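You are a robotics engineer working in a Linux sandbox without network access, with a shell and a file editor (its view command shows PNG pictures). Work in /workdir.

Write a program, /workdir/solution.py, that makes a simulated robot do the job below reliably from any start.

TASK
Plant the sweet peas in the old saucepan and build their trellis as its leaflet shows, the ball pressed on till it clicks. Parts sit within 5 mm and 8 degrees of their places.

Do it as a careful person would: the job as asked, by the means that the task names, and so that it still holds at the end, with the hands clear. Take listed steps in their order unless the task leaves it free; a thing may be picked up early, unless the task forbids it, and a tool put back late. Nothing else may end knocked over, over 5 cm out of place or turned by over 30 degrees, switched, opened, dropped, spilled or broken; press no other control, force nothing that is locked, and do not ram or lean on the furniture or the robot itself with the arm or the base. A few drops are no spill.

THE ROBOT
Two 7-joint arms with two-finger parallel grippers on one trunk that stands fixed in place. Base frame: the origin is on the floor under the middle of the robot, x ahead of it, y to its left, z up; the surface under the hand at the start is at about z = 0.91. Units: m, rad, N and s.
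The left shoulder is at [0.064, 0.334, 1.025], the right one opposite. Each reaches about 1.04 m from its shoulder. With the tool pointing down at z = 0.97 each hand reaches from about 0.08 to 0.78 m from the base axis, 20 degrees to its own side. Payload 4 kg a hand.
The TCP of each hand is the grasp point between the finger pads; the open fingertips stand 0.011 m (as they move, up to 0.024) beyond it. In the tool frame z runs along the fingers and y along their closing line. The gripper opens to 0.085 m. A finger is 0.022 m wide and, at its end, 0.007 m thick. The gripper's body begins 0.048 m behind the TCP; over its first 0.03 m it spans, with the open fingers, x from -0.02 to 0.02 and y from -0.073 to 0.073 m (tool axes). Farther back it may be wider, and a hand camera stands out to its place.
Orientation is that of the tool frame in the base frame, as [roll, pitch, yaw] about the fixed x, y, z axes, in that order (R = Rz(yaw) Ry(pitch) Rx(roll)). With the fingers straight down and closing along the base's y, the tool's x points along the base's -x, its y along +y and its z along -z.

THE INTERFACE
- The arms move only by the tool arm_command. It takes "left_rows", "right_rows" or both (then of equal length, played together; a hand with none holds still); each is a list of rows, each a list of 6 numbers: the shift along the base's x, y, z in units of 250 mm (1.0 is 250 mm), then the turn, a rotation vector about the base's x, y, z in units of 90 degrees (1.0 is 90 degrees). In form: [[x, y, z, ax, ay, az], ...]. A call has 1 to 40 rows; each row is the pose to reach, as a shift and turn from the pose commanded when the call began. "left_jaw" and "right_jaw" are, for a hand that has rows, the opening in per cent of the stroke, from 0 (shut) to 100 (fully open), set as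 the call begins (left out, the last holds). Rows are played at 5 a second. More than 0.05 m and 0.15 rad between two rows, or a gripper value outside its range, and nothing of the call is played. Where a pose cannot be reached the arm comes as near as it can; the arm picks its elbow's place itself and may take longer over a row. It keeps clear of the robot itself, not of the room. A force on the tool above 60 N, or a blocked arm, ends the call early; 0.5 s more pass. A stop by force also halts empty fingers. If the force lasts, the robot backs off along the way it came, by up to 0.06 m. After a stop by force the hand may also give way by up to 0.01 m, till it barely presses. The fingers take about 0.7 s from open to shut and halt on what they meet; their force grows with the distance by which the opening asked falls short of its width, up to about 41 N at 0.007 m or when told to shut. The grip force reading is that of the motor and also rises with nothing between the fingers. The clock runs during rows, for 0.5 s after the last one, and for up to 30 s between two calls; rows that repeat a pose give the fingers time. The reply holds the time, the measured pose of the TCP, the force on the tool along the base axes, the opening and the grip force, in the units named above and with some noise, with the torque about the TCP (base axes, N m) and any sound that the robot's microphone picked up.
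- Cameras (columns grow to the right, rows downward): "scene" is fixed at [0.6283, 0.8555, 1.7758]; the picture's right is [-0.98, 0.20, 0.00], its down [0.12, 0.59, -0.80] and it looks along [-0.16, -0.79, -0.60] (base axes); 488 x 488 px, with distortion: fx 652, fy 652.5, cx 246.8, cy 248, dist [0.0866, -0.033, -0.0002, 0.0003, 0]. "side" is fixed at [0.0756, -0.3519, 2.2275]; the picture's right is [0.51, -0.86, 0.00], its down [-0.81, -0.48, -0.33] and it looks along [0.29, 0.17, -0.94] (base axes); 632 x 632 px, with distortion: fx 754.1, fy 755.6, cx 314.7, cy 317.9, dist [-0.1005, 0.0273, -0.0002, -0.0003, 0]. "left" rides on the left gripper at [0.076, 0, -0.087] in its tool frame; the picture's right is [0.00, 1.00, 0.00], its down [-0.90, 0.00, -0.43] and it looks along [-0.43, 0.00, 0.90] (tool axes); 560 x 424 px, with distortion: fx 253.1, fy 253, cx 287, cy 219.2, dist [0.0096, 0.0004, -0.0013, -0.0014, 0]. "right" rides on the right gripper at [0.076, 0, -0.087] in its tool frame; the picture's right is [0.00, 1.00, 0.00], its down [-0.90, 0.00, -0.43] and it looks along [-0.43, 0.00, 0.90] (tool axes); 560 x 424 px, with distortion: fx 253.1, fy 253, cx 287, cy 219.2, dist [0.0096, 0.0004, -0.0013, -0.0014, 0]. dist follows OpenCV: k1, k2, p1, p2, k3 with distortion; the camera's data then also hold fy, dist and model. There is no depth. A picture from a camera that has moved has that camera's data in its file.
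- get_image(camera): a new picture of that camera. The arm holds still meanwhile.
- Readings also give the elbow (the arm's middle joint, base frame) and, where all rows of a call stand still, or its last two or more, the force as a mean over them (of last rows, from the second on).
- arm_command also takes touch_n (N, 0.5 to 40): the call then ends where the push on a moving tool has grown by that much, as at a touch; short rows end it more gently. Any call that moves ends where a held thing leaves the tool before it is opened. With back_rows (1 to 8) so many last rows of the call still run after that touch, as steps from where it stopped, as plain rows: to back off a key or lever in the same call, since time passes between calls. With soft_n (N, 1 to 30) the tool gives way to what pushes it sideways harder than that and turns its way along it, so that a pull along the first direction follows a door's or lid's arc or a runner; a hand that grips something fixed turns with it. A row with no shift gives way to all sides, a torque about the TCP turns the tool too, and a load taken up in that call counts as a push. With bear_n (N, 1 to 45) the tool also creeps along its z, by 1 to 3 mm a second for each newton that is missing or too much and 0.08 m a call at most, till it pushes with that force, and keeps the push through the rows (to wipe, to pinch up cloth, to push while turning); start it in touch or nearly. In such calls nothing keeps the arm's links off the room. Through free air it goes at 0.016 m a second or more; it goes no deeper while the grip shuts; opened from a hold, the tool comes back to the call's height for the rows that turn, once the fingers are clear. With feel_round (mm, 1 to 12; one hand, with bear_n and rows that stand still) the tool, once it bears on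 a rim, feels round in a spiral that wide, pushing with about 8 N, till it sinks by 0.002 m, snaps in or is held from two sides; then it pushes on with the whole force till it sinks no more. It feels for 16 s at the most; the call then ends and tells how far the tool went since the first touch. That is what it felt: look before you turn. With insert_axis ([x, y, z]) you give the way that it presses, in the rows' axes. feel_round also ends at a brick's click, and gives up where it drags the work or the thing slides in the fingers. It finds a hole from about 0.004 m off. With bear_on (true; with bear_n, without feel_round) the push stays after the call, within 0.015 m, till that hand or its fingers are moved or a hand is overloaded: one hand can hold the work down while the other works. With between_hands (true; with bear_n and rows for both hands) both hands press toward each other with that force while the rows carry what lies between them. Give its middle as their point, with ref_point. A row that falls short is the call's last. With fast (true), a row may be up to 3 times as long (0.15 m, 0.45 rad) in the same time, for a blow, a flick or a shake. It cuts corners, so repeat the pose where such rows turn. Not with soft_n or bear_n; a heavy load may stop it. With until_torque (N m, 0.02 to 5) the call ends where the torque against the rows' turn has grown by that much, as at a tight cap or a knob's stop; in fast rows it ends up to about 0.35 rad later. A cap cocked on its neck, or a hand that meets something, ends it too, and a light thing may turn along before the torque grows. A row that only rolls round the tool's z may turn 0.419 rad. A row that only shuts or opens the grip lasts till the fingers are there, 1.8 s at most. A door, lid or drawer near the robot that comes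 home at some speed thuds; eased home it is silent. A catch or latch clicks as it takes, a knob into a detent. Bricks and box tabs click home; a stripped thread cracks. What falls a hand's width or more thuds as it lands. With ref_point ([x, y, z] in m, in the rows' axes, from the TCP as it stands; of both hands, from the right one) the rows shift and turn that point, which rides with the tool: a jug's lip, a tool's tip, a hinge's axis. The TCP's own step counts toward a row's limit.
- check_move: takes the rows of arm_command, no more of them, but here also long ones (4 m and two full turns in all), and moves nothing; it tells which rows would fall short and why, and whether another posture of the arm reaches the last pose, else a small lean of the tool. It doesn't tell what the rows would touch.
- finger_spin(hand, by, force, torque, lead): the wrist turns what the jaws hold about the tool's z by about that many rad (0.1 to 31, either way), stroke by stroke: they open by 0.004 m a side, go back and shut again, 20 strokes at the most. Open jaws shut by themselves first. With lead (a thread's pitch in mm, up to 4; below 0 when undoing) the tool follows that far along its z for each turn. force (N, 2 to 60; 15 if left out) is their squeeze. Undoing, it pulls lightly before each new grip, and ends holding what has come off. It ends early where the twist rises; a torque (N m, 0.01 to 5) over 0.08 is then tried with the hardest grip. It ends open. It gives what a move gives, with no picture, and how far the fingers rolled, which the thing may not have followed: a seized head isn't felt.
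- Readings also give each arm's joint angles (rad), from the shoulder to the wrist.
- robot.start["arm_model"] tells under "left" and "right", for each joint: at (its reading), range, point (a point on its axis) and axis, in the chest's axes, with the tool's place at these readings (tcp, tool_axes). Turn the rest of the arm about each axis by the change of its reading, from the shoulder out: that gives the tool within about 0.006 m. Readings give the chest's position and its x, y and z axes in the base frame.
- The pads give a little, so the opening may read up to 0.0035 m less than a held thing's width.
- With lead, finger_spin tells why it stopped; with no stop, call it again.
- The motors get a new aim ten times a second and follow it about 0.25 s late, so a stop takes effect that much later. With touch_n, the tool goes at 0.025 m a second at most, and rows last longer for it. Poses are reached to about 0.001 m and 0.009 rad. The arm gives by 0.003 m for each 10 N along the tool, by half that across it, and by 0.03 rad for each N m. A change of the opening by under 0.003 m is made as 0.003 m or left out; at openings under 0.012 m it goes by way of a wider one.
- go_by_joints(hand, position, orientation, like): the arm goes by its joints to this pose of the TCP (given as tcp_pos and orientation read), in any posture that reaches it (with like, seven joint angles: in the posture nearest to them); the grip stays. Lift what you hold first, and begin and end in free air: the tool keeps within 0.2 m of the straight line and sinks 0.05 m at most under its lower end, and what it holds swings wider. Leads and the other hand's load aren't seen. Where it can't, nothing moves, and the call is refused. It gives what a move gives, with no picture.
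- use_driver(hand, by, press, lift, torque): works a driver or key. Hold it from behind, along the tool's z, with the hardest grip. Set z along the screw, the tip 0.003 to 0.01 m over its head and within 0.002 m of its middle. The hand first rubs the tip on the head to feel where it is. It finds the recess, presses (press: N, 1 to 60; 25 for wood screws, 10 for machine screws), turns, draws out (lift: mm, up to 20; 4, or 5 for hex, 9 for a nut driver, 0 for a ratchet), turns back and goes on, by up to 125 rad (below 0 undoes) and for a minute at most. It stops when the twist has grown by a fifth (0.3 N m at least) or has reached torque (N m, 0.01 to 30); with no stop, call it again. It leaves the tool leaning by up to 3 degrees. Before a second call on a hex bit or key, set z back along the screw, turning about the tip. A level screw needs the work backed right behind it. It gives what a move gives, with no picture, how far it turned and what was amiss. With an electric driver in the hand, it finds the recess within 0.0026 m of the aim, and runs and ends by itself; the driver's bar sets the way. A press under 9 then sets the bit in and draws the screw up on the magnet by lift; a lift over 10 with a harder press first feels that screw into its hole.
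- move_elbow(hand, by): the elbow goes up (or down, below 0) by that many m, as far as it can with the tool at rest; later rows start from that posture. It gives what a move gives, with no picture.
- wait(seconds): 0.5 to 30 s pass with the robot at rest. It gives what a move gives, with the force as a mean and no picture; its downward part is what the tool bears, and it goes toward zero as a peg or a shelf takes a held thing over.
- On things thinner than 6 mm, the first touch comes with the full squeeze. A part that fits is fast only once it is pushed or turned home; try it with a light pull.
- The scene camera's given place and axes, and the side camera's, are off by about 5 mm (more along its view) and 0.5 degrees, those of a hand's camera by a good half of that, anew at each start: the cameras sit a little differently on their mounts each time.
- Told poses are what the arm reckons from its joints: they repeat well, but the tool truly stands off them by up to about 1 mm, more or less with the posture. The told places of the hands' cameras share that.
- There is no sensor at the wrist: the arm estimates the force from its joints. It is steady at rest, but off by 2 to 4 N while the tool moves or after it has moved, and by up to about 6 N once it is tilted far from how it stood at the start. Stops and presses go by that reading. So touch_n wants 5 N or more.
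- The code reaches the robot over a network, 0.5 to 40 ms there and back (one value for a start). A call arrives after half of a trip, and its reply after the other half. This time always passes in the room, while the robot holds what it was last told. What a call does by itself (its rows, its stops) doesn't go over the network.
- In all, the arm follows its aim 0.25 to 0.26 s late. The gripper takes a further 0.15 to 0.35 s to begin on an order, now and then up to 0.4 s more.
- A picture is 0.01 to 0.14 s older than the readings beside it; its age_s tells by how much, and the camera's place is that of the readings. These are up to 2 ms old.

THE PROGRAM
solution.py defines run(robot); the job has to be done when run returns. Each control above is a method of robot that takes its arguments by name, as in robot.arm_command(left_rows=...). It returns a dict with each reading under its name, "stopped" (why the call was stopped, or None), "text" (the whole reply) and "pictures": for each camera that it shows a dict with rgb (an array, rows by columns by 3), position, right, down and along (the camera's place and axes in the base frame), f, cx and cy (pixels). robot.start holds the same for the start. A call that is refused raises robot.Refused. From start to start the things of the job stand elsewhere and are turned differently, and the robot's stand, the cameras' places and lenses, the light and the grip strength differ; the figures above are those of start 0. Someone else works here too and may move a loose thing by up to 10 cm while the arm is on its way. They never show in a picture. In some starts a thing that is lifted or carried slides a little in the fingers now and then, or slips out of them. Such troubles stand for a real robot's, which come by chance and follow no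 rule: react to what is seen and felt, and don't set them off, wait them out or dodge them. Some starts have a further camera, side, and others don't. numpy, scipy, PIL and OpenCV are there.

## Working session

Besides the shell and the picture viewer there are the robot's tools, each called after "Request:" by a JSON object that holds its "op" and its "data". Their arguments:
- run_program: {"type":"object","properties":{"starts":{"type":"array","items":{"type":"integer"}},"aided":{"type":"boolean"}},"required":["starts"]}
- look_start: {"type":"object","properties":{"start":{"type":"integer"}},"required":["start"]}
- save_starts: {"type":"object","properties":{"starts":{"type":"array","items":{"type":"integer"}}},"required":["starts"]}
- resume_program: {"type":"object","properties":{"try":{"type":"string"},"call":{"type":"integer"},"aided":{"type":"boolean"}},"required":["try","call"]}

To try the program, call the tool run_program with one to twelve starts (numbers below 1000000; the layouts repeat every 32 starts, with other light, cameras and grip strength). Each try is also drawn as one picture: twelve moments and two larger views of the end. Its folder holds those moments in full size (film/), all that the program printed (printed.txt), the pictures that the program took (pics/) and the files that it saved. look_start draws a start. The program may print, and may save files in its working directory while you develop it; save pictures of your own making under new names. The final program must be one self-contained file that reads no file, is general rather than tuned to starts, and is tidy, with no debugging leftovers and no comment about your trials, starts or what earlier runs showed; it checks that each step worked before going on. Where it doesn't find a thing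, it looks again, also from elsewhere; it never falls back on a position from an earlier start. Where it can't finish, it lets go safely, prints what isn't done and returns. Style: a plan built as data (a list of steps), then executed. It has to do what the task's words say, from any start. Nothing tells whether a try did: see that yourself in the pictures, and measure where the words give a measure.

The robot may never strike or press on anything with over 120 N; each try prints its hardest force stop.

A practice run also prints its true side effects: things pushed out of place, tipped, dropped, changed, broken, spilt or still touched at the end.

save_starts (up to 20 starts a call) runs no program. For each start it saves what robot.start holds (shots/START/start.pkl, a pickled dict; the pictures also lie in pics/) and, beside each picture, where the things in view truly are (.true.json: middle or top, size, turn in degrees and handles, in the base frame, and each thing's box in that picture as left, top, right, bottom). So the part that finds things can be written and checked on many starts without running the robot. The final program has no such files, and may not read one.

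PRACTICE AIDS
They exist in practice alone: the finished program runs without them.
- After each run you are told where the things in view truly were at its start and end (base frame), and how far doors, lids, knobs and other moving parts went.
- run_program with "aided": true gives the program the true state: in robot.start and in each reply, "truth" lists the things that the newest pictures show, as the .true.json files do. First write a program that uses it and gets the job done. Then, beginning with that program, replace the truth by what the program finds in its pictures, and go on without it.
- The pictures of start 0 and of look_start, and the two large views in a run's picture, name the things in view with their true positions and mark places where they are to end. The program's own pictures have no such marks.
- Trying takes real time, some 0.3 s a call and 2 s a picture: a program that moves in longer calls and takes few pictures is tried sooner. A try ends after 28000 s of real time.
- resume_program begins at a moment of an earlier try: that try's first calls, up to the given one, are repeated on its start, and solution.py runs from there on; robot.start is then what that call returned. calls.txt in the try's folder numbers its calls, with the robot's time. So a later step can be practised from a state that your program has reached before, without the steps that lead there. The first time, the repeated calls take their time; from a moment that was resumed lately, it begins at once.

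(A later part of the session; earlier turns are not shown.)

Request:
{"op": "run_program", "data": {"starts": [260,264,266,269,289,291,293,295,297,299,301,303], "aided": true}}

```text
start 260: the program ran to its end; ended at 584 s after 434 calls; force stops 0; side effects: none; picture: runs/043_start260/film.png
truly, at the start (base frame, m): old red saucepan middle [0.502, -0.025, 0.962], turned -90.0 degrees; white trellis hoop middle [0.411, -0.374, 0.918], turned 11.0 degrees; sweet pea seedling middle [0.357, -0.02, 0.951], turned -90.0 degrees; blue trellis hoop middle [0.597, 0.168, 0.918], turned -96.0 degrees; sweet pea seedling middle [0.372, -0.155, 0.951], turned 88.0 degrees; beaded cane middle [0.586, -0.364, 1.06], turned -113.0 degrees; sweet pea label middle [0.567, -0.41, 0.962], turned -113.0 degrees; sweet pea seedling middle [0.419, -0.232, 0.951], turned 21.0 degrees; beaded cane middle [0.606, -0.318, 1.06], turned -113.0 degrees; beaded cane middle [0.625, -0.272, 1.06], turned -113.0 degrees; green trellis dome middle [0.382, 0.136, 0.948], turned -90.0 degrees; yellow ball finial middle [0.359, -0.095, 0.925], turned -4.0 degrees; cane rack middle [0.596, -0.341, 0.93], turned -113.0 degrees
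truly, at the end (base frame, m): old red saucepan middle [0.502, -0.025, 0.962], turned -90.0 degrees; white trellis hoop middle [0.501, -0.092, 1.156], turned 150.0 degrees; sweet pea seedling middle [0.522, -0.126, 0.991], turned -111.0 degrees; blue trellis hoop middle [0.505, -0.09, 1.083], turned -88.0 degrees; sweet pea seedling middle [0.52, -0.055, 0.991], turned 104.0 degrees; beaded cane middle [0.47, -0.146, 1.07], turned -89.0 degrees; sweet pea label middle [0.438, -0.126, 0.997], turned -90.0 degrees; sweet pea seedling middle [0.463, -0.09, 0.991], turned 30.0 degrees; beaded cane middle [0.47, -0.035, 1.07], turned -60.0 degrees; beaded cane middle [0.566, -0.09, 1.07], turned -90.0 degrees; green trellis dome middle [0.518, -0.09, 1.237], turned -90.0 degrees; yellow ball finial middle [0.502, -0.09, 1.283], turned -139.0 degrees
All steps are done.

start 264: the program ran to its end; ended at 601 s after 455 calls; force stops 0; side effects: none; picture: runs/043_start264/film.png
truly, at the start (base frame, m): old red saucepan middle [0.502, -0.025, 0.962], turned -90.0 degrees; white trellis hoop middle [0.407, -0.335, 0.918], turned 80.0 degrees; sweet pea seedling middle [0.357, -0.02, 0.951], turned -90.0 degrees; blue trellis hoop middle [0.568, 0.167, 0.918], turned -67.0 degrees; sweet pea seedling middle [0.345, -0.165, 0.951], turned -44.0 degrees; beaded cane middle [0.596, -0.355, 1.06], turned -86.0 degrees; sweet pea label middle [0.599, -0.404, 0.962], turned -86.0 degrees; sweet pea seedling middle [0.639, -0.152, 0.951], turned 47.0 degrees; beaded cane middle [0.593, -0.305, 1.06], turned -86.0 degrees; beaded cane middle [0.589, -0.255, 1.06], turned -86.0 degrees; green trellis dome middle [0.4, 0.087, 0.948], turned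 -89.0 degrees; yellow ball finial middle [0.354, -0.097, 0.925], turned -170.0 degrees; cane rack middle [0.594, -0.33, 0.93], turned -86.0 degrees
truly, at the end (base frame, m): old red saucepan middle [0.502, -0.025, 0.962], turned -90.0 degrees; white trellis hoop middle [0.501, -0.092, 1.156], turned 150.0 degrees; sweet pea seedling middle [0.522, -0.124, 0.991], turned -116.0 degrees; blue trellis hoop middle [0.504, -0.091, 1.083], turned -89.0 degrees; sweet pea seedling middle [0.461, -0.09, 0.991], turned -45.0 degrees; beaded cane middle [0.47, -0.145, 1.07], turned -60.0 degrees; sweet pea label middle [0.438, -0.126, 0.997], turned -93.0 degrees; sweet pea seedling middle [0.521, -0.055, 0.991], turned 59.0 degrees; beaded cane middle [0.47, -0.035, 1.07], turned -44.0 degrees; beaded cane middle [0.566, -0.09, 1.07], turned -61.0 degrees; green trellis dome middle [0.519, -0.091, 1.237], turned -90.0 degrees; yellow ball finial middle [0.503, -0.091, 1.283], turned -154.0 degrees
All steps are done.

start 266: the program ran to its end; ended at 627 s after 448 calls; force stops 0; side effects: none; picture: runs/043_start266/film.png
truly, at the start (base frame, m): old red saucepan middle [0.502, -0.125, 0.962], turned -90.0 degrees; white trellis hoop middle [0.414, -0.44, 0.918], turned -90.0 degrees; sweet pea seedling middle [0.652, -0.218, 0.951], turned 3.0 degrees; blue trellis hoop middle [0.612, 0.031, 0.918], turned -85.0 degrees; sweet pea seedling middle [0.346, -0.241, 0.951], turned -6.0 degrees; beaded cane middle [0.588, -0.471, 1.06], turned -102.0 degrees; sweet pea label middle [0.577, -0.52, 0.962], turned -102.0 degrees; sweet pea seedling middle [0.355, -0.327, 0.951], turned 26.0 degrees; beaded cane middle [0.598, -0.422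, 1.06], turned -102.0 degrees; beaded cane middle [0.609, -0.374, 1.06], turned -102.0 degrees; green trellis dome middle [0.393, 0.021, 0.948], turned -90.0 degrees; yellow ball finial middle [0.491, -0.556, 0.925], turned 23.0 degrees; cane rack middle [0.593, -0.447, 0.93], turned -102.0 degrees; trellis leaflet middle [0.813, -0.161, 1.043], turned -90.0 degrees; small pink saucer middle [0.652, 0.23, 0.919], turned -90.0 degrees
truly, at the end (base frame, m): old red saucepan middle [0.502, -0.125, 0.962], turned -90.0 degrees; white trellis hoop middle [0.501, -0.188, 1.156], turned 30.0 degrees; sweet pea seedling middle [0.522, -0.155, 0.991], turned 20.0 degrees; blue trellis hoop middle [0.505, -0.189, 1.083], turned -89.0 degrees; sweet pea seedling middle [0.522, -0.224, 0.991], turned -17.0 degrees; beaded cane middle [0.47, -0.246, 1.07], turned -87.0 degrees; sweet pea label middle [0.438, -0.227, 0.997], turned -90.0 degrees; sweet pea seedling middle [0.461, -0.19, 0.991], turned 33.0 degrees; beaded cane middle [0.47, -0.135, 1.07], turned -75.0 degrees; beaded cane middle [0.566, -0.19, 1.07], turned -91.0 degrees; green trellis dome middle [0.519, -0.191, 1.237], turned -89.0 degrees; yellow ball finial middle [0.503, -0.191, 1.283], turned 151.0 degrees
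The cane 3 has slipped out of the fingers.
All steps are done.

start 269: the program ran to its end; ended at 599 s after 431 calls; force stops 0; side effects: none; picture: runs/043_start269/film.png
truly, at the start (base frame, m): old red saucepan middle [0.452, -0.025, 0.962], turned -90.0 degrees; white trellis hoop middle [0.337, -0.381, 0.918], turned 130.0 degrees; sweet pea seedling middle [0.318, -0.013, 0.951], turned -100.0 degrees; blue trellis hoop middle [0.571, 0.116, 0.918], turned -92.0 degrees; sweet pea seedling middle [0.589, -0.173, 0.951], turned 146.0 degrees; beaded cane middle [0.539, -0.362, 1.06], turned -100.0 degrees; sweet pea label middle [0.53, -0.411, 0.962], turned -100.0 degrees; sweet pea seedling middle [0.336, -0.23, 0.951], turned 1.0 degrees; beaded cane middle [0.548, -0.313, 1.06], turned -100.0 degrees; beaded cane middle [0.556, -0.263, 1.06], turned -100.0 degrees; green trellis dome middle [0.392, 0.16, 0.948], turned -100.0 degrees; yellow ball finial middle [0.312, -0.137, 0.925], turned -46.0 degrees; cane rack middle [0.543, -0.337, 0.93], turned -100.0 degrees
truly, at the end (base frame, m): old red saucepan middle [0.452, -0.025, 0.962], turned -90.0 degrees; white trellis hoop middle [0.454, -0.09, 1.156], turned -90.0 degrees; sweet pea seedling middle [0.472, -0.055, 0.991], turned -122.0 degrees; blue trellis hoop middle [0.456, -0.09, 1.083], turned -90.0 degrees; sweet pea seedling middle [0.473, -0.124, 0.991], turned 162.0 degrees; beaded cane middle [0.42, -0.145, 1.07], turned -75.0 degrees; sweet pea label middle [0.388, -0.126, 0.997], turned -91.0 degrees; sweet pea seedling middle [0.412, -0.09, 0.991], turned 16.0 degrees; beaded cane middle [0.42, -0.035, 1.07], turned -44.0 degrees; beaded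 cane middle [0.516, -0.09, 1.07], turned -77.0 degrees; green trellis dome middle [0.444, -0.104, 1.237], turned 150.0 degrees; yellow ball finial middle [0.452, -0.09, 1.283], turned -161.0 degrees
All steps are done.

start 289: the program ran to its end; ended at 730 s after 498 calls; force stops 0; side effects: none; picture: runs/043_start289/film.png
truly, at the start (base frame, m): old red saucepan middle [0.509, -0.08, 0.962], turned -91.0 degrees; white trellis hoop middle [0.411, -0.407, 0.918], turned 79.0 degrees; sweet pea seedling middle [0.357, -0.07, 0.951], turned -90.0 degrees; blue trellis hoop middle [0.629, 0.061, 0.918], turned -92.0 degrees; sweet pea seedling middle [0.338, -0.134, 0.951], turned -82.0 degrees; beaded cane middle [0.569, -0.445, 1.06], turned -87.0 degrees; sweet pea label middle [0.572, -0.494, 0.962], turned -87.0 degrees; sweet pea seedling middle [0.362, -0.271, 0.951], turned -3.0 degrees; beaded cane middle [0.566, -0.395, 1.06], turned -87.0 degrees; beaded cane middle [0.564, -0.345, 1.06], turned -87.0 degrees; green trellis dome middle [0.472, 0.115, 0.948], turned -86.0 degrees; yellow ball finial middle [0.455, -0.285, 0.925], turned 39.0 degrees; cane rack middle [0.567, -0.42, 0.93], turned -87.0 degrees; small pink saucer middle [0.652, 0.28, 0.919], turned -90.0 degrees; trellis leaflet middle [0.816, -0.11, 1.043], turned -90.0 degrees; bare succulent middle [0.772, 0.22, 0.945], turned -90.0 degrees
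truly, at the end (base frame, m): old red saucepan middle [0.509, -0.08, 0.962], turned -91.0 degrees; white trellis hoop middle [0.508, -0.148, 1.156], turned 149.0 degrees; sweet pea seedling middle [0.528, -0.109, 0.991], turned -105.0 degrees; blue trellis hoop middle [0.512, -0.146, 1.083], turned -90.0 degrees; sweet pea seedling middle [0.529, -0.181, 0.991], turned -113.0 degrees; beaded cane middle [0.476, -0.201, 1.07], turned -60.0 degrees; sweet pea label middle [0.445, -0.181, 0.997], turned -91.0 degrees; sweet pea seedling middle [0.468, -0.146, 0.991], turned 0.0 degrees; beaded cane middle [0.477, -0.09, 1.07], turned -45.0 degrees; beaded cane middle [0.573, -0.146, 1.07], turned -60.0 degrees; green trellis dome middle [0.524, -0.146, 1.237], turned -91.0 degrees; yellow ball finial middle [0.508, -0.146, 1.283], turned -180.0 degrees; trellis leaflet middle [0.816, -0.11, 1.043], turned -90.0 degrees
The label has slipped out of the fingers.
All steps are done.

start 291: the program ran to its end; ended at 775 s after 523 calls; force stops 0; side effects: none; picture: runs/043_start291/film.png
truly, at the start (base frame, m): old red saucepan middle [0.502, -0.125, 0.962], turned -90.0 degrees; white trellis hoop middle [0.422, -0.47, 0.918], turned -4.0 degrees; sweet pea seedling middle [0.351, -0.118, 0.951], turned -86.0 degrees; blue trellis hoop middle [0.61, -0.015, 0.918], turned -85.0 degrees; sweet pea seedling middle [0.327, -0.217, 0.951], turned -157.0 degrees; beaded cane middle [0.592, -0.47, 1.06], turned -69.0 degrees; sweet pea label middle [0.61, -0.516, 0.962], turned -69.0 degrees; sweet pea seedling middle [0.36, -0.3, 0.951], turned -1.0 degrees; beaded cane middle [0.575, -0.423, 1.06], turned -69.0 degrees; beaded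 cane middle [0.557, -0.376, 1.06], turned -69.0 degrees; green trellis dome middle [0.447, 0.062, 0.948], turned -81.0 degrees; yellow ball finial middle [0.471, -0.323, 0.925], turned -20.0 degrees; cane rack middle [0.583, -0.446, 0.93], turned -69.0 degrees; trellis leaflet middle [0.816, -0.16, 1.043], turned -90.0 degrees; small pink saucer middle [0.652, 0.23, 0.919], turned -90.0 degrees
truly, at the end (base frame, m): old red saucepan middle [0.502, -0.125, 0.962], turned -90.0 degrees; white trellis hoop middle [0.501, -0.192, 1.156], turned 150.0 degrees; sweet pea seedling middle [0.524, -0.155, 0.991], turned -117.0 degrees; blue trellis hoop middle [0.505, -0.19, 1.083], turned -90.0 degrees; sweet pea seedling middle [0.522, -0.224, 0.991], turned -170.0 degrees; beaded cane middle [0.47, -0.246, 1.07], turned -45.0 degrees; sweet pea label middle [0.437, -0.227, 0.997], turned -90.0 degrees; sweet pea seedling middle [0.462, -0.192, 0.991], turned 9.0 degrees; beaded cane middle [0.47, -0.135, 1.07], turned -30.0 degrees; beaded cane middle [0.566, -0.19, 1.07], turned -46.0 degrees; green trellis dome middle [0.517, -0.19, 1.237], turned -90.0 degrees; yellow ball finial middle [0.501, -0.19, 1.283], turned -111.0 degrees
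truly, parts that move: right back unit cupboard door turns from 0 (shut) to 94 (open) degrees: 0 at the start, 0 to 0 on the way, 0 at the end
The label has slipped out of the fingers.
Step 'stand the label in its slot': the label has slid in the fingers.
Step 'set the dome on the canes': the dome has slid in the fingers.
All steps are done.

start 293: the program ran to its end; ended at 644 s after 455 calls; force stops 0; side effects: none; picture: runs/043_start293/film.png
truly, at the start (base frame, m): old red saucepan middle [0.452, -0.025, 0.962], turned -90.0 degrees; white trellis hoop middle [0.313, -0.413, 0.918], turned 140.0 degrees; sweet pea seedling middle [0.317, -0.019, 0.951], turned -56.0 degrees; blue trellis hoop middle [0.545, 0.13, 0.918], turned -92.0 degrees; sweet pea seedling middle [0.433, -0.223, 0.951], turned -115.0 degrees; beaded cane middle [0.544, -0.367, 1.06], turned -97.0 degrees; sweet pea label middle [0.538, -0.417, 0.962], turned -97.0 degrees; sweet pea seedling middle [0.279, -0.164, 0.951], turned 176.0 degrees; beaded cane middle [0.55, -0.318, 1.06], turned -97.0 degrees; beaded cane middle [0.556, -0.268, 1.06], turned -97.0 degrees; green trellis dome middle [0.338, 0.099, 0.948], turned -89.0 degrees; yellow ball finial middle [0.453, -0.29, 0.925], turned -161.0 degrees; cane rack middle [0.547, -0.342, 0.93], turned -97.0 degrees; trellis leaflet middle [0.766, -0.06, 1.043], turned -90.0 degrees; small pink saucer middle [0.602, 0.33, 0.919], turned -90.0 degrees; bare succulent middle [0.722, 0.27, 0.945], turned -90.0 degrees
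truly, at the end (base frame, m): old red saucepan middle [0.452, -0.025, 0.962], turned -90.0 degrees; white trellis hoop middle [0.454, -0.09, 1.156], turned -91.0 degrees; sweet pea seedling middle [0.472, -0.125, 0.991], turned -78.0 degrees; blue trellis hoop middle [0.456, -0.091, 1.083], turned -90.0 degrees; sweet pea seedling middle [0.471, -0.055, 0.991], turned -91.0 degrees; beaded cane middle [0.42, -0.145, 1.07], turned -45.0 degrees; sweet pea label middle [0.389, -0.126, 0.998], turned -90.0 degrees; sweet pea seedling middle [0.412, -0.091, 0.991], turned 173.0 degrees; beaded cane middle [0.42, -0.034, 1.07], turned -46.0 degrees; beaded cane middle [0.516, -0.09, 1.07], turned -74.0 degrees; green trellis dome middle [0.444, -0.104, 1.237], turned 149.0 degrees; yellow ball finial middle [0.452, -0.09, 1.283], turned -122.0 degrees
Step 'plant seedling 1': the seedling 2 needed another look.
All steps are done.

start 295: the program ran to its end; ended at 793 s after 617 calls; force stops 0; side effects: none; picture: runs/043_start295/film.png
truly, at the start (base frame, m): old red saucepan middle [0.452, -0.075, 0.962], turned -90.0 degrees; white trellis hoop middle [0.37, -0.473, 0.918], turned -152.0 degrees; sweet pea seedling middle [0.262, -0.102, 0.951], turned 3.0 degrees; blue trellis hoop middle [0.533, 0.095, 0.918], turned -93.0 degrees; sweet pea seedling middle [0.318, -0.198, 0.951], turned 66.0 degrees; beaded cane middle [0.543, -0.433, 1.06], turned -102.0 degrees; sweet pea label middle [0.532, -0.481, 0.962], turned -102.0 degrees; sweet pea seedling middle [0.445, -0.326, 0.951], turned -46.0 degrees; beaded cane middle [0.553, -0.384, 1.06], turned -102.0 degrees; beaded cane middle [0.564, -0.335, 1.06], turned -102.0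 degrees; green trellis dome middle [0.365, 0.106, 0.948], turned -103.0 degrees; yellow ball finial middle [0.581, -0.119, 0.925], turned 66.0 degrees; cane rack middle [0.548, -0.408, 0.93], turned -102.0 degrees
truly, at the end (base frame, m): old red saucepan middle [0.452, -0.075, 0.962], turned -90.0 degrees; white trellis hoop middle [0.454, -0.14, 1.156], turned -90.0 degrees; sweet pea seedling middle [0.413, -0.14, 0.991], turned -27.0 degrees; blue trellis hoop middle [0.454, -0.141, 1.083], turned -90.0 degrees; sweet pea seedling middle [0.474, -0.105, 0.991], turned 75.0 degrees; beaded cane middle [0.42, -0.195, 1.07], turned -76.0 degrees; sweet pea label middle [0.388, -0.177, 0.997], turned -90.0 degrees; sweet pea seedling middle [0.471, -0.175, 0.991], turned -30.0 degrees; beaded cane middle [0.42, -0.084, 1.07], turned -59.0 degrees; beaded cane middle [0.516, -0.14, 1.07], turned -75.0 degrees; green trellis dome middle [0.468, -0.14, 1.237], turned -90.0 degrees; yellow ball finial middle [0.452, -0.14, 1.283], turned -25.0 degrees
The ball is not where it was; looking for it.
Step 'press on the ball': the ball has slid in the fingers.
Step 'press on the ball': the ball does not go into its place.
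Step 'press on the ball': the ball needed another look.
Step 'press on the ball': the ball does not go into its place.
All steps are done.

start 297: the program ran to its end; ended at 608 s after 428 calls; force stops 0; side effects: none; picture: runs/043_start297/film.png
truly, at the start (base frame, m): old red saucepan middle [0.552, -0.028, 0.962], turned -93.0 degrees; white trellis hoop middle [0.4, -0.377, 0.918], turned 38.0 degrees; sweet pea seedling middle [0.342, -0.021, 0.951], turned -107.0 degrees; blue trellis hoop middle [0.603, 0.167, 0.918], turned -90.0 degrees; sweet pea seedling middle [0.373, -0.2, 0.951], turned 26.0 degrees; beaded cane middle [0.582, -0.371, 1.06], turned -82.0 degrees; sweet pea label middle [0.589, -0.42, 0.962], turned -82.0 degrees; sweet pea seedling middle [0.359, -0.115, 0.951], turned 103.0 degrees; beaded cane middle [0.575, -0.321, 1.06], turned -82.0 degrees; beaded cane middle [0.568, -0.272, 1.06], turned -82.0 degrees; green trellis dome middle [0.401, 0.137, 0.948], turned -86.0 degrees; yellow ball finial middle [0.441, -0.235, 0.925], turned 34.0 degrees; cane rack middle [0.578, -0.346, 0.93], turned -82.0 degrees
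truly, at the end (base frame, m): old red saucepan middle [0.552, -0.028, 0.962], turned -93.0 degrees; white trellis hoop middle [0.547, -0.095, 1.156], turned 147.0 degrees; sweet pea seedling middle [0.51, -0.092, 0.991], turned -128.0 degrees; blue trellis hoop middle [0.551, -0.093, 1.083], turned -93.0 degrees; sweet pea seedling middle [0.567, -0.13, 0.991], turned 29.0 degrees; beaded cane middle [0.514, -0.147, 1.07], turned -48.0 degrees; sweet pea label middle [0.483, -0.126, 0.997], turned -94.0 degrees; sweet pea seedling middle [0.569, -0.059, 0.991], turned 79.0 degrees; beaded cane middle [0.519, -0.036, 1.07], turned -49.0 degrees; beaded cane middle [0.612, -0.096, 1.07], turned -48.0 degrees; green trellis dome middle [0.564, -0.094, 1.237], turned -93.0 degrees; yellow ball finial middle [0.548, -0.093, 1.283], turned -131.0 degrees
All steps are done.

start 299: the program ran to its end; ended at 712 s after 498 calls; force stops 0; side effects: none; picture: runs/043_start299/film.png
truly, at the start (base frame, m): old red saucepan middle [0.402, -0.125, 0.962], turned -90.0 degrees; white trellis hoop middle [0.337, -0.485, 0.918], turned -12.0 degrees; sweet pea seedling middle [0.251, -0.115, 0.951], turned -86.0 degrees; blue trellis hoop middle [0.48, 0.048, 0.918], turned -76.0 degrees; sweet pea seedling middle [0.555, -0.248, 0.951], turned 23.0 degrees; beaded cane middle [0.546, -0.431, 1.06], turned -90.0 degrees; sweet pea label middle [0.546, -0.481, 0.962], turned -90.0 degrees; sweet pea seedling middle [0.322, -0.332, 0.951], turned 78.0 degrees; beaded cane middle [0.547, -0.381, 1.06], turned -90.0 degrees; beaded cane middle [0.547, -0.331, 1.06], turned -90.0 degrees; green trellis dome middle [0.296, -0.01, 0.948],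 turned -92.0 degrees; yellow ball finial middle [0.571, -0.539, 0.925], turned -5.0 degrees; cane rack middle [0.546, -0.406, 0.93], turned -90.0 degrees; trellis leaflet middle [0.716, -0.16, 1.043], turned -90.0 degrees; small pink saucer middle [0.552, 0.23, 0.919], turned -90.0 degrees; bare succulent middle [0.672, 0.17, 0.945], turned -90.0 degrees
truly, at the end (base frame, m): old red saucepan middle [0.402, -0.125, 0.962], turned -90.0 degrees; white trellis hoop middle [0.401, -0.192, 1.156], turned 150.0 degrees; sweet pea seedling middle [0.362, -0.19, 0.991], turned -73.0 degrees; blue trellis hoop middle [0.405, -0.192, 1.083], turned -90.0 degrees; sweet pea seedling middle [0.421, -0.226, 0.991], turned 37.0 degrees; beaded cane middle [0.37, -0.245, 1.07], turned -59.0 degrees; sweet pea label middle [0.338, -0.226, 0.998], turned -90.0 degrees; sweet pea seedling middle [0.421, -0.156, 0.991], turned 107.0 degrees; beaded cane middle [0.37, -0.135, 1.07], turned -30.0 degrees; beaded cane middle [0.466, -0.19, 1.07], turned -60.0 degrees; green trellis dome middle [0.417, -0.19, 1.237], turned -91.0 degrees; yellow ball finial middle [0.401, -0.19, 1.283], turned -145.0 degrees
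The dome is not where it was; looking for it.
All steps are done.

start 301: the program ran to its end; ended at 566 s after 422 calls; force stops 0; side effects: none; picture: runs/043_start301/film.png
truly, at the start (base frame, m): old red saucepan middle [0.452, -0.025, 0.962], turned -90.0 degrees; white trellis hoop middle [0.337, -0.381, 0.918], turned 130.0 degrees; sweet pea seedling middle [0.318, -0.013, 0.951], turned -100.0 degrees; blue trellis hoop middle [0.571, 0.116, 0.918], turned -92.0 degrees; sweet pea seedling middle [0.589, -0.173, 0.951], turned 146.0 degrees; beaded cane middle [0.539, -0.362, 1.06], turned -100.0 degrees; sweet pea label middle [0.53, -0.411, 0.962], turned -100.0 degrees; sweet pea seedling middle [0.336, -0.23, 0.951], turned 1.0 degrees; beaded cane middle [0.548, -0.313, 1.06], turned -100.0 degrees; beaded cane middle [0.556, -0.263, 1.06], turned -100.0 degrees; green trellis dome middle [0.392, 0.16, 0.948], turned -100.0 degrees; yellow ball finial middle [0.312, -0.137, 0.925], turned -46.0 degrees; trellis leaflet middle [0.766, -0.06, 1.043], turned -90.0 degrees; cane rack middle [0.543, -0.337, 0.93], turned -100.0 degrees; small pink saucer middle [0.602, 0.33, 0.919], turned -90.0 degrees; bare succulent middle [0.722, 0.27, 0.945], turned -90.0 degrees
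truly, at the end (base frame, m): old red saucepan middle [0.452, -0.025, 0.962], turned -90.0 degrees; white trellis hoop middle [0.454, -0.09, 1.156], turned -90.0 degrees; sweet pea seedling middle [0.47, -0.055, 0.991], turned -118.0 degrees; blue trellis hoop middle [0.455, -0.089, 1.083], turned -90.0 degrees; sweet pea seedling middle [0.471, -0.125, 0.991], turned 165.0 degrees; beaded cane middle [0.42, -0.146, 1.07], turned -74.0 degrees; sweet pea label middle [0.388, -0.127, 0.997], turned -91.0 degrees; sweet pea seedling middle [0.412, -0.089, 0.991], turned 16.0 degrees; beaded cane middle [0.42, -0.035, 1.07], turned -44.0 degrees; beaded cane middle [0.516, -0.09, 1.07], turned -76.0 degrees; green trellis dome middle [0.444, -0.104, 1.237], turned 150.0 degrees; yellow ball finial middle [0.452, -0.091, 1.283], turned -166.0 degrees
All steps are done.

start 303: the program ran to its end; ended at 537 s after 403 calls; force stops 0; side effects: none; picture: runs/043_start303/film.png
truly, at the start (base frame, m): old red saucepan middle [0.476, -0.077, 0.962], turned -91.0 degrees; white trellis hoop middle [0.34, -0.435, 0.918], turned -164.0 degrees; sweet pea seedling middle [0.293, -0.07, 0.951], turned -93.0 degrees; blue trellis hoop middle [0.529, 0.117, 0.918], turned -103.0 degrees; sweet pea seedling middle [0.331, -0.273, 0.951], turned -63.0 degrees; beaded cane middle [0.554, -0.423, 1.06], turned -121.0 degrees; sweet pea label middle [0.528, -0.466, 0.962], turned -121.0 degrees; sweet pea seedling middle [0.614, -0.214, 0.951], turned -168.0 degrees; beaded cane middle [0.579, -0.38, 1.06], turned -121.0 degrees; beaded cane middle [0.605, -0.337, 1.06], turned -121.0 degrees; green trellis dome middle [0.347, 0.06, 0.948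], turned -95.0 degrees; yellow ball finial middle [0.265, -0.288, 0.925], turned -99.0 degrees; cane rack middle [0.567, -0.401, 0.93], turned -121.0 degrees; trellis leaflet middle [0.766, -0.11, 1.043], turned -90.0 degrees; small pink saucer middle [0.602, 0.28, 0.919], turned -90.0 degrees; bare succulent middle [0.722, 0.22, 0.945], turned -90.0 degrees
truly, at the end (base frame, m): old red saucepan middle [0.476, -0.077, 0.962], turned -91.0 degrees; white trellis hoop middle [0.477, -0.143, 1.156], turned -91.0 degrees; sweet pea seedling middle [0.435, -0.142, 0.991], turned -125.0 degrees; blue trellis hoop middle [0.478, -0.142, 1.083], turned -90.0 degrees; sweet pea seedling middle [0.494, -0.178, 0.991], turned -48.0 degrees; beaded cane middle [0.442, -0.198, 1.07], turned -90.0 degrees; sweet pea label middle [0.41, -0.178, 0.997], turned -91.0 degrees; sweet pea seedling middle [0.495, -0.108, 0.991], turned -152.0 degrees; beaded cane middle [0.444, -0.087, 1.07], turned -74.0 degrees; beaded cane middle [0.539, -0.143, 1.07], turned -91.0 degrees; green trellis dome middle [0.491, -0.142, 1.237], turned -91.0 degrees; yellow ball finial middle [0.475, -0.142, 1.283], turned -164.0 degrees
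All steps are done.
```

```bash
cd /workdir; ls; cat tmp/build.sh; wc -l src/*; ls tmp | head -100
```

```text
pics
runs
shots
solution.py
src
start0
tmp
#!/bin/bash
# build.sh            -> tmp/sol.py only
# build.sh dev [state.pkl] -> solution.py with the dev logger ; build.sh final -> clean solution.py
cd /workdir; cat src/[a-y]_*.py > tmp/sol.py
if [ "$1" = dev ]; then cat tmp/sol.py src/z_dev.py > solution.py
  if [ -n "$2" ]; then echo "RESUME = '$(base64 -w0 $2)'" >> solution.py; fi
  if [ -f tmp/extra.py ]; then cat tmp/extra.py >> solution.py; fi
fi
if [ "$1" = final ]; then cp tmp/sol.py solution.py; fi
   110 src/a_geometry.py
   124 src/b_shapes.py
   308 src/c_vision.py
   127 src/d_arm.py
    85 src/e_room.py
   373 src/f_mover.py
   160 src/g_plan.py
   267 src/h_eyes.py
   482 src/i_job.py
   128 src/z_dev.py
  2164 total
a.png
arm0.py
b.png
build.sh
cam.py
col.py
crop.py
dev.py
dev_backup.py
diag.py
drift.pkl
drift.py
dry.sh
dur.pkl
dur.py
e1.py
e2.py
e3.py
e30.py
e31.py
e32.py
e33.py
e34.py
e35.py
e36.py
e37.py
e38.py
e39.py
e4.py
e40.py
e41.py
e42.py
e43.py
e44.py
e45.py
e46.py
e47.py
e5.py
e6.py
ed.py
extra_drops.py
extra_label.py
f1.txt
f2.txt
fake.py
griperr.py
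kin.py
ld.py
lib0.py
lib1.py
mkstate.py
mont.py
o1.txt
o2.txt
pantrack.py
qual.py
refus.py
replay.py
s1.txt
s2.txt
scene_0.png
scene_1.png
show.py
side_0.png
side_1.png
sol.py
st.pkl
sum.py
surv.py
surv2.py
t1.py
t10.py
t11.py
t12.py
t13.py
t14.py
t15.py
t16.py
t17.py
t18.py
t19.py
t19b.py
t2.py
t20.py
t21.py
t22.py
t23.py
t24.py
t25.py
t26.py
t3.py
t4.py
t40.py
t41.py
t42.py
t43.py
t44.py
t45.py
t46.py
t47.py
```

```bash
cd /workdir; tail -n 60 runs/043_start295/log.txt | cut -c1-220
```

```text
  fit 563_best_of_595: BALL [-0.4 0.5 0.1|0.0 0.4 -0.2] 30/31,25/74
  fit 563_best_of_596: BALL [-0.0 -0.5 4.5|-0.1 -0.0 -0.1] 30/32,6/75
  fit 563_best_of_597: BALL [-0.7 0.4 3.0|0.1 0.3 -0.2] 11/40,1/82
  fit 563_best_of_598: BALL [-1.1 -0.9 2.4|0.2 0.1 -0.0] 5/46,7/95
  fit 563_best_of_599: BALL [1.7 6.9 4.2|3.1 -1.1 0.4] 4/55,8/90
  fit 563_best_of_600: BALL [-0.8 -0.6 -0.2|-2.5 1.5 -0.7] 30/31,24/73
  fit 563_best_of_601: BALL [-0.7 -1.1 0.4|0.2 -0.1 0.2] 11/19,29/54
  fit 563_best_of_602: BALL [0.3 1.0 1.0|2.7 -1.3 0.7] 14/34,25/75
  mates [-0.3 -0.0 -0.1|-0.0 0.1 0.0]
  fit 563_measure_603: BALL [-0.1 -0.0 -0.2|0.4 0.4 -0.3] 29/31,25/74; DOME [-0.1 -0.1 -0.0|0.0 0.0 -0.0] 323/346,417/532
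  grip #563 moved 0.6 mytilt 1 ball: err[1.1 -1.3 4.7] true z[1.272, 1.321] tilt 17 yaw -14.0 (mine 13.4)
Step 'press on the ball': the ball does not go into its place.
  #571 t737 r arm touch=6 p[ 0.3299 -0.36    0.9426] F[-3.2 -0.4  5.9] w0.0288 g37 stopped in row 6 (right hand): TOUCH 
  #572 t738 r arm touch=6 p[ 0.3304 -0.3595  0.9426] F[-2.7 -0.3  4.7] w0.0288 g37 stopped in row 2 (right hand): TOUCH 
  #574 t740 r arm jaw=42 p[ 0.3301 -0.3596  0.9436] F[-2.8 -0.8  2.4] w0.0363 g0  
  #575 t742 r arm touch=8 p[ 0.319  -0.3262  0.9718] F[-1.  -0.8  1.3] w0.0363 g0  
  fit 582_confirm_604: BALL [-0.0 0.0 0.0|-0.0 0.3 0.0] 65/81,38/43,41/48
   False ball: err[-1.2 -0.2 6.0] true z[0.904, 0.946] tilt 90 yaw 10.0 (mine -234.9)
== ball done at call 582 t 751 cpu 176
choose ball right aside False leeway 0 w 0.03 tilt 60 az 0 above 0 at [ 0.3372 -0.4     0.925 ]
  #583 t755 r arm jaw=52 p[ 0.2964 -0.2099  1.0335] F[-2.4 -2.2  3.2] w0.0444 g0  
  fit 587_confirm_605: BALL [0.0 0.6 0.0|4.1 -1.3 -0.2] 88/91
  #589 t763 r arm touch=8 p[ 0.3308 -0.3688  0.9402] F[-0.9  0.8  2.9] w0.0444 g0  
  #590 t764 r arm jaw=0 p[ 0.3309 -0.3687  0.9404] F[-1.1  0.4  2.9] w0.0297 g37  
  fit 592_glance_606: BALL [-0.2 0.4 0.5|-0.4 0.1 0.5] 70/81
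  fit 594_glance_607: BALL [-0.3 -0.3 0.5|0.9 0.2 0.6] 77/83
  fit 597_glance_608: BALL [-1.3 -0.8 1.1|-0.3 0.1 -1.0] 57/83
  fit 600_glance_609: BALL [0.0 0.5 -0.0|0.5 -0.2 -0.2] 77/83
  #602 t777 l arm jaw=100 p[ 0.4028 -0.0076  1.3422] F[0.5 1.8 2.1] w0.0849 g0  
  fit 605_best_of_610: BALL [-0.9 -0.1 0.0|-0.1 0.8 -0.2] 11/17,77/82
  fit 605_best_of_611: BALL [-1.0 -0.1 5.9|-0.1 0.9 -0.2] 11/17,77/82
  fit 605_best_of_612: BALL [-1.3 -0.2 3.0|-0.0 0.8 -0.2] 3/32,9/87
  fit 605_best_of_613: BALL [1.0 0.1 4.2|-0.2 -0.3 0.2] 2/39,2/94
  fit 605_best_of_614: BALL [4.2 2.8 -1.7|1.0 -1.5 -0.1] 2/50,2/112
  fit 605_best_of_615: BALL [-5.6 -3.6 0.6|-1.0 -0.1 0.6] 8/20,65/82
  fit 605_best_of_616: BALL [-0.0 0.4 -0.1|1.3 -1.5 -0.2] 11/17,77/82
  fit 605_best_of_617: BALL [-1.6 -0.6 0.0|-2.1 4.0 -0.2] 9/19,78/83
  mates [0.1 0.0 -0.1|0.0 -0.1 0.0]
  fit 605_measure_618: BALL [0.3 -0.2 -0.1|0.0 -0.1 -0.0] 11/17,78/83; DOME [-0.0 0.1 -0.0|0.0 -0.0 -0.0] 333/349,404/498
  grip #605 moved 0.8 mytilt 1 ball: err[-1.0 -0.2 1.9] true z[1.308, 1.35] tilt 4 yaw -25.0 (mine -60.3)
  fit 608_best_of_619: BALL [0.7 0.6 0.3|0.7 -1.3 0.0] 0/10,76/79
  fit 608_best_of_620: BALL [1.4 1.0 1.6|0.4 -0.2 -0.1] 0/18,16/78
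  fit 608_best_of_621: BALL [1.3 0.9 3.9|0.2 -0.5 0.0] 0/25,10/83
  fit 608_best_of_622: BALL [0.2 -0.0 -0.8|-0.0 -0.1 0.0] 0/39,1/101
  fit 608_best_of_623: BALL [-0.1 0.1 -0.9|0.1 0.0 -0.0] 0/43,3/117
  fit 608_best_of_624: BALL [-0.2 0.0 0.4|-1.4 2.1 -0.1] 0/15,76/79
  fit 608_best_of_625: BALL [-1.2 0.0 -0.1|0.4 1.2 -0.6] 0/14,63/81
  fit 608_best_of_626: BALL [1.0 0.8 0.1|1.7 -2.8 -0.0] 0/10,75/79
  mates [-0.2 0.1 0.0|0.2 0.2 -0.1]
  fit 608_measure_627: BALL [0.7 -0.0 -0.1|0.3 -0.7 0.0] 0/9,76/79; DOME [-0.1 0.1 0.0|0.0 0.0 0.0] 330/349,452/553
  grip #608 moved 1.3 mytilt 2 ball: err[-0.2 -0.3 1.0] true z[1.284, 1.325] tilt 3 yaw -25.0 (mine -60.2)
  #610 t784 r arm touch=6 p[ 0.4399 -0.1473  1.3003] F[ 0.  -0.6  2.4] w0.0297 g36  
  #611 t787 r arm touch=18 p[ 0.4386 -0.148   1.2962] F[-0.8 -1.9  3.4] w0.0297 g37 stopped in row 14 (right hand): TOUCH  heard: snap
  #613 t789 r arm jaw=43 p[ 0.4391 -0.1482  1.2965] F[-1.5 -0.3  2.2] w0.0372 g0  
  #614 t791 r arm touch=8 p[ 0.4071 -0.1673  1.3222] F[ 1.  -0.5  1.1] w0.0372 g0  
  fit 616_find_at_628: BALL [-0.1 -0.2 1.5|-0.3 -0.4 0.0] 66/67,89/90
  fit 616_find_at_629: BALL [-0.9 0.5 -0.9|-1.2 1.2 -0.0] 67/67,89/90
   True ball: err[-0.9 -0.7 0.5] true z[1.263, 1.302] tilt 0 yaw -25.0 (mine -60.1)
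== ball done at call 616 t 791 cpu 181
All steps are done.
```

```bash
cd /workdir; grep -n -v "best_of\|_glance_" runs/043_start295/log.txt | awk '/== dome done/{f=1} f' | cut -c1-200 | head -90
```

```text
519:== dome done at call 386 t 521 cpu 94
520:choose ball right aside False leeway 0 w 0.03 tilt 75 az 0 above 0 at [ 0.5884 -0.1027  0.925 ]
521:  #387 t526 r arm jaw=52 p[ 0.4111 -0.2067  1.2911] F[ 1.1 -0.5 -0.3] w0.0441 g0  
522:  fit 392_confirm_326: BALL [0.0 0.0 0.0|0.0 0.0 0.0] 0/92
523:The ball is not where it was; looking for it.
524:choose ball right aside False leeway 0 w 0.03 tilt 45 az 0 above 1 at [ 0.5309 -0.2328  0.91  ]
525:  #406 t554 r arm jaw=52 p[ 0.3352 -0.4112  1.2432] F[0.7 0.1 0.8] w0.0441 g0  
526:  fit 410_confirm_327: BALL [1.1 -0.2 -0.0|-0.5 6.5 1.4] 55/72
527:choose ball right aside False leeway 0 w 0.03 tilt 45 az 0 above 1 at [ 0.5347 -0.2346  0.91  ]
528:  #411 t561 r arm jaw=52 p[ 0.5427 -0.264   0.9828] F[-0.6 -1.5  0.3] w0.0441 g0  
529:  fit 413_confirm_328: BALL [0.1 -0.0 -0.0|-1.2 0.2 0.2] 65/79
530:  #415 t565 r arm touch=8 p[ 0.5342 -0.2398  0.9464] F[ 0.3 -3.3  2.1] w0.0441 g0  
531:  #416 t567 r arm jaw=0 p[ 0.5342 -0.2399  0.9469] F[-0.2 -2.7  1.6] w0.0291 g36  
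535:  #425 t577 l arm jaw=100 p[0.3657 0.0844 1.2429] F[-0.2  0.   1.3] w0.0849 g0  
544:  mates [0.1 -0.1 -0.2|0.2 0.2 -0.1]
545:  fit 429_measure_340: BALL [0.3 -0.2 -0.9|-0.7 0.4 -0.3] 34/39,31/78; DOME [-0.1 0.0 -0.2|-0.0 0.0 -0.0] 298/323,103/177
546:  grip #429 moved 33.9 mytilt 83 ball: err[-1.9 1.3 6.2] true z[1.305, 1.345] tilt 78 yaw 133.0 (mine -126.7)
547:Step 'press on the ball': the ball has slid in the fingers.
549:  #436 t596 l arm jaw=100 p[ 0.3713 -0.0246  1.3418] F[-1.6  0.2  2.7] w0.0849 g0  
558:  mates [0.3 -0.3 0.5|-0.4 -0.5 -0.1]
559:  fit 439_measure_350: BALL [0.0 -0.1 -0.4|0.3 0.0 -0.0] 33/37,24/73; DOME [0.0 0.0 0.2|-0.0 -0.0 0.0] 295/326,339/442
560:  grip #439 moved 2.3 mytilt 3 ball: err[1.3 -1.9 5.0] true z[1.304, 1.354] tilt 22 yaw -16.0 (mine 14.3)
569:  mates [-0.0 0.3 0.1|0.1 0.1 0.0]
570:  fit 442_measure_359: BALL [0.1 -0.0 -0.2|0.1 0.1 -0.1] 36/38,26/80; DOME [-0.0 0.0 0.1|0.0 0.0 0.0] 300/324,388/494
571:  grip #442 moved 0.5 mytilt 0 ball: err[1.2 -1.4 5.0] true z[1.28, 1.329] tilt 21 yaw -18.0 (mine 14.2)
572:  #444 t603 r arm touch=6 p[ 0.4436 -0.1538  1.3186] F[ 0.9 -0.3  2.2] w0.0291 g36 stopped in row 7 (right hand): TOUCH 
573:  #445 t604 r arm touch=6 p[ 0.4445 -0.1534  1.3187] F[ 0.  -0.8  2.3] w0.0291 g37 stopped in row 6 (right hand): TOUCH 
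582:  mates [-0.4 0.9 -0.1|-0.0 0.1 0.1]
583:  fit 447_measure_368: BALL [0.2 0.3 -0.2|0.2 0.2 -0.2] 36/37,28/77; DOME [-0.1 0.1 -0.1|0.0 0.0 0.0] 293/331,409/503
584:  grip #447 moved 0.6 mytilt 1 ball: err[1.7 -0.8 4.9] true z[1.272, 1.32] tilt 20 yaw -18.0 (mine 13.6)
593:  mates [0.6 -0.4 -0.1|0.1 -0.0 0.1]
594:  fit 451_measure_377: BALL [0.3 0.3 -0.2|0.1 -0.0 0.0] 35/36,26/78; DOME [0.0 0.0 -0.1|0.0 0.0 0.0] 303/325,393/495
595:  grip #451 moved 0.8 mytilt 0 ball: err[1.1 -1.8 4.9] true z[1.28, 1.329] tilt 21 yaw -18.0 (mine 14.2)
596:  #453 t610 r arm touch=6 p[ 0.4437 -0.1533  1.3182] F[-0.1 -1.7  2. ] w0.0291 g37 stopped in row 8 (right hand): TOUCH 
597:  #454 t612 r arm touch=6 p[ 0.4432 -0.1535  1.3183] F[-0.7 -1.8  1.6] w0.0291 g36 stopped in row 5 (right hand): TOUCH 
606:  mates [-0.9 -0.0 0.1|-0.1 -0.0 0.2]
607:  fit 456_measure_386: BALL [0.1 0.2 -0.1|0.3 0.6 -0.5] 34/34,28/79; DOME [-0.1 -0.0 0.0|-0.0 0.0 0.0] 295/330,401/507
608:  grip #456 moved 1.2 mytilt 1 ball: err[0.9 -0.8 4.9] true z[1.272, 1.32] tilt 20 yaw -18.0 (mine 13.4)
617:  mates [0.8 -0.1 0.1|0.1 0.1 0.1]
618:  fit 460_measure_395: BALL [-0.1 0.1 -0.1|0.2 0.3 -0.2] 34/37,25/78; DOME [0.1 -0.1 0.0|-0.0 -0.0 -0.0] 302/327,390/487
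619:  grip #460 moved 1.0 mytilt 1 ball: err[1.8 -0.9 4.4] true z[1.282, 1.33] tilt 20 yaw -17.0 (mine 14.6)
620:  #462 t617 r arm touch=6 p[ 0.4444 -0.1526  1.3183] F[ 0.3 -0.9  1. ] w0.0291 g37 stopped in row 8 (right hand): TOUCH 
621:  #463 t618 r arm touch=6 p[ 0.4436 -0.1517  1.3184] F[ 0.3 -1.3  1.9] w0.0291 g36 stopped in row 5 (right hand): TOUCH 
630:  mates [-1.8 0.8 -0.0|-0.1 -0.0 -0.2]
631:  fit 465_measure_404: BALL [0.1 0.2 -0.2|0.1 0.2 -0.2] 32/33,28/80; DOME [-0.2 0.0 -0.0|0.0 0.0 -0.0] 298/333,402/512
632:  grip #465 moved 0.5 mytilt 0 ball: err[1.3 -1.0 4.9] true z[1.272, 1.32] tilt 20 yaw -17.0 (mine 14.3)
641:  mates [1.3 -0.7 0.0|-0.0 0.0 0.0]
642:  fit 469_measure_413: BALL [0.2 0.3 -0.2|0.2 0.1 -0.1] 34/37,22/72; DOME [0.1 0.0 -0.0|0.0 0.0 0.0] 304/332,393/491
643:  grip #469 moved 0.6 mytilt 0 ball: err[1.4 -1.1 5.1] true z[1.28, 1.329] tilt 20 yaw -17.0 (mine 14.4)
652:  mates [0.1 0.0 0.0|0.0 -0.0 0.0]
653:  fit 472_measure_422: BALL [0.1 0.2 -0.2|0.1 0.2 -0.1] 34/36,23/72; DOME [-0.0 -0.1 0.0|-0.0 -0.0 -0.0] 303/331,401/491
654:  grip #472 moved 0.6 mytilt 0 ball: err[1.7 -1.5 4.4] true z[1.281, 1.329] tilt 20 yaw -17.0 (mine 14.3)
655:  #474 t625 r arm touch=6 p[ 0.4433 -0.1545  1.3185] F[ 0.1 -1.4  1.7] w0.0291 g37 stopped in row 7 (right hand): TOUCH 
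656:  #475 t626 r arm touch=6 p[ 0.4437 -0.1543  1.3186] F[0.1 0.2 1.3] w0.0291 g37 stopped in row 5 (right hand): TOUCH 
665:  mates [0.0 0.2 -0.1|-0.1 0.0 0.1]
666:  fit 477_measure_431: BALL [0.1 0.3 -0.2|0.2 0.4 -0.3] 33/35,27/79; DOME [-0.0 -0.0 -0.1|-0.0 0.0 -0.0] 293/329,394/501
667:  grip #477 moved 0.8 mytilt 1 ball: err[1.8 -1.7 4.9] true z[1.272, 1.32] tilt 19 yaw -17.0 (mine 13.8)
676:  mates [0.3 -0.5 0.2|0.1 -0.2 0.0]
677:  fit 481_measure_440: BALL [0.2 0.1 -0.4|0.5 -0.1 0.0] 33/33,27/79; DOME [-0.0 0.0 0.1|0.0 -0.0 0.0] 300/330,375/490
678:  grip #481 moved 0.6 mytilt 1 ball: err[0.9 -1.0 4.7] true z[1.28, 1.328] tilt 19 yaw -17.0 (mine 14.6)
679:  #483 t632 r arm touch=6 p[ 0.4442 -0.1537  1.3185] F[ 0.  -1.4  2.9] w0.0291 g37 stopped in row 7 (right hand): TOUCH 
680:  #484 t634 r arm touch=6 p[ 0.4449 -0.1528  1.3188] F[ 0.  -2.2  0.8] w0.0291 g37 stopped in row 6 (right hand): TOUCH 
689:  mates [-0.3 0.4 -0.0|-0.1 0.1 0.0]
690:  fit 486_measure_449: BALL [0.0 0.0 -0.2|0.0 0.4 -0.3] 33/33,24/74; DOME [-0.0 0.0 -0.0|-0.0 0.0 0.0] 298/333,388/505
691:  grip #486 moved 0.5 mytilt 1 ball: err[0.8 -1.6 4.9] true z[1.272, 1.32] tilt 19 yaw -17.0 (mine 13.8)
700:  mates [0.2 -0.4 0.0|0.1 -0.1 0.0]
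701:  fit 490_measure_458: BALL [0.0 0.1 -0.2|0.2 0.2 -0.1] 35/35,21/73; DOME [-0.0 0.0 0.0|0.0 0.0 0.0] 299/326,391/494
702:  grip #490 moved 0.4 mytilt 1 ball: err[1.5 -1.5 4.1] true z[1.281, 1.328] tilt 19 yaw -17.0 (mine 14.3)
703:  #492 t639 r arm touch=6 p[ 0.4419 -0.1546  1.3183] F[ 0.9 -1.2  1.7] w0.0291 g37 stopped in row 7 (right hand): TOUCH 
704:  #493 t640 r arm touch=6 p[ 0.4415 -0.1545  1.3182] F[ 0.3 -1.6  1.6] w0.0291 g37 stopped in row 5 (right hand): TOUCH 
713:  mates [-0.5 -0.5 -0.0|-0.1 -0.1 -0.0]
714:  fit 495_measure_467: BALL [-0.2 0.3 -0.1|0.4 0.4 -0.3] 32/33,26/73; DOME [-0.0 -0.0 -0.0|-0.0 0.0 0.0] 302/335,381/507
715:  grip #495 moved 0.8 mytilt 1 ball: err[1.5 -1.9 4.9] true z[1.272, 1.32] tilt 18 yaw -17.0 (mine 13.6)
716:Step 'press on the ball': the ball does not go into its place.
718:  #498 t643 l arm jaw=100 p[ 0.3714 -0.0246  1.3418] F[-1.   1.1  2.5] w0.0849 g0  
727:  fit 502_measure_477: BALL [-0.4 0.2 0.0|0.4 0.8 -0.6] 31/31,26/75
728:  grip #502 moved 2.7 mytilt 4 ball: err[0.9 -1.3 4.7] true z[1.274, 1.322] tilt 18 yaw -17.0 (mine 12.7)
729:Step 'press on the ball': the ball needed another look.
730:  #504 t650 l arm jaw=100 p[ 0.4021 -0.0085  1.3589] F[-1.3  1.1  2.5] w0.0849 g0  
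739:  mates [0.2 -0.3 0.1|-0.2 0.1 0.0]
740:  fit 507_measure_486: BALL [0.1 -0.4 -0.2|0.0 0.1 0.0] 35/36,25/77; DOME [-0.0 0.2 -0.0|0.0 -0.0 0.0] 333/349,364/443
741:  grip #507 moved 1.0 mytilt 2 ball: err[0.6 -2.0 5.2] true z[1.305, 1.354] tilt 17 yaw -14.0 (mine 14.5)
750:  mates [0.1 -0.3 0.0|-0.1 0.0 -0.1]
751:  fit 510_measure_495: BALL [0.0 -0.4 -0.1|0.0 0.2 -0.1] 31/31,27/76; DOME [-0.0 0.0 0.0|0.0 -0.0 0.0] 334/348,384/510
752:  grip #510 moved 0.7 mytilt 0 ball: err[0.6 -2.5 5.8] true z[1.279, 1.329] tilt 17 yaw -13.0 (mine 14.1)
753:  #512 t656 r arm touch=6 p[ 0.4419 -0.1543  1.3166] F[ 0.3 -1.4  2.7] w0.0291 g37 stopped in row 7 (right hand): TOUCH 
754:  #513 t658 r arm touch=6 p[ 0.4429 -0.154   1.3164] F[ 0.4 -1.2  1. ] w0.0291 g37 stopped in row 5 (right hand): TOUCH 
763:  mates [0.3 1.0 -0.2|0.1 0.1 0.2]
764:  fit 515_measure_504: BALL [-0.0 -0.3 -0.0|-0.0 0.3 -0.2] 33/34,32/78; DOME [-0.0 0.0 -0.1|-0.0 0.0 -0.0] 325/346,420/524
765:  grip #515 moved 1.0 mytilt 0 ball: err[0.6 -2.3 4.8] true z[1.272, 1.321] tilt 17 yaw -13.0 (mine 13.7)
```

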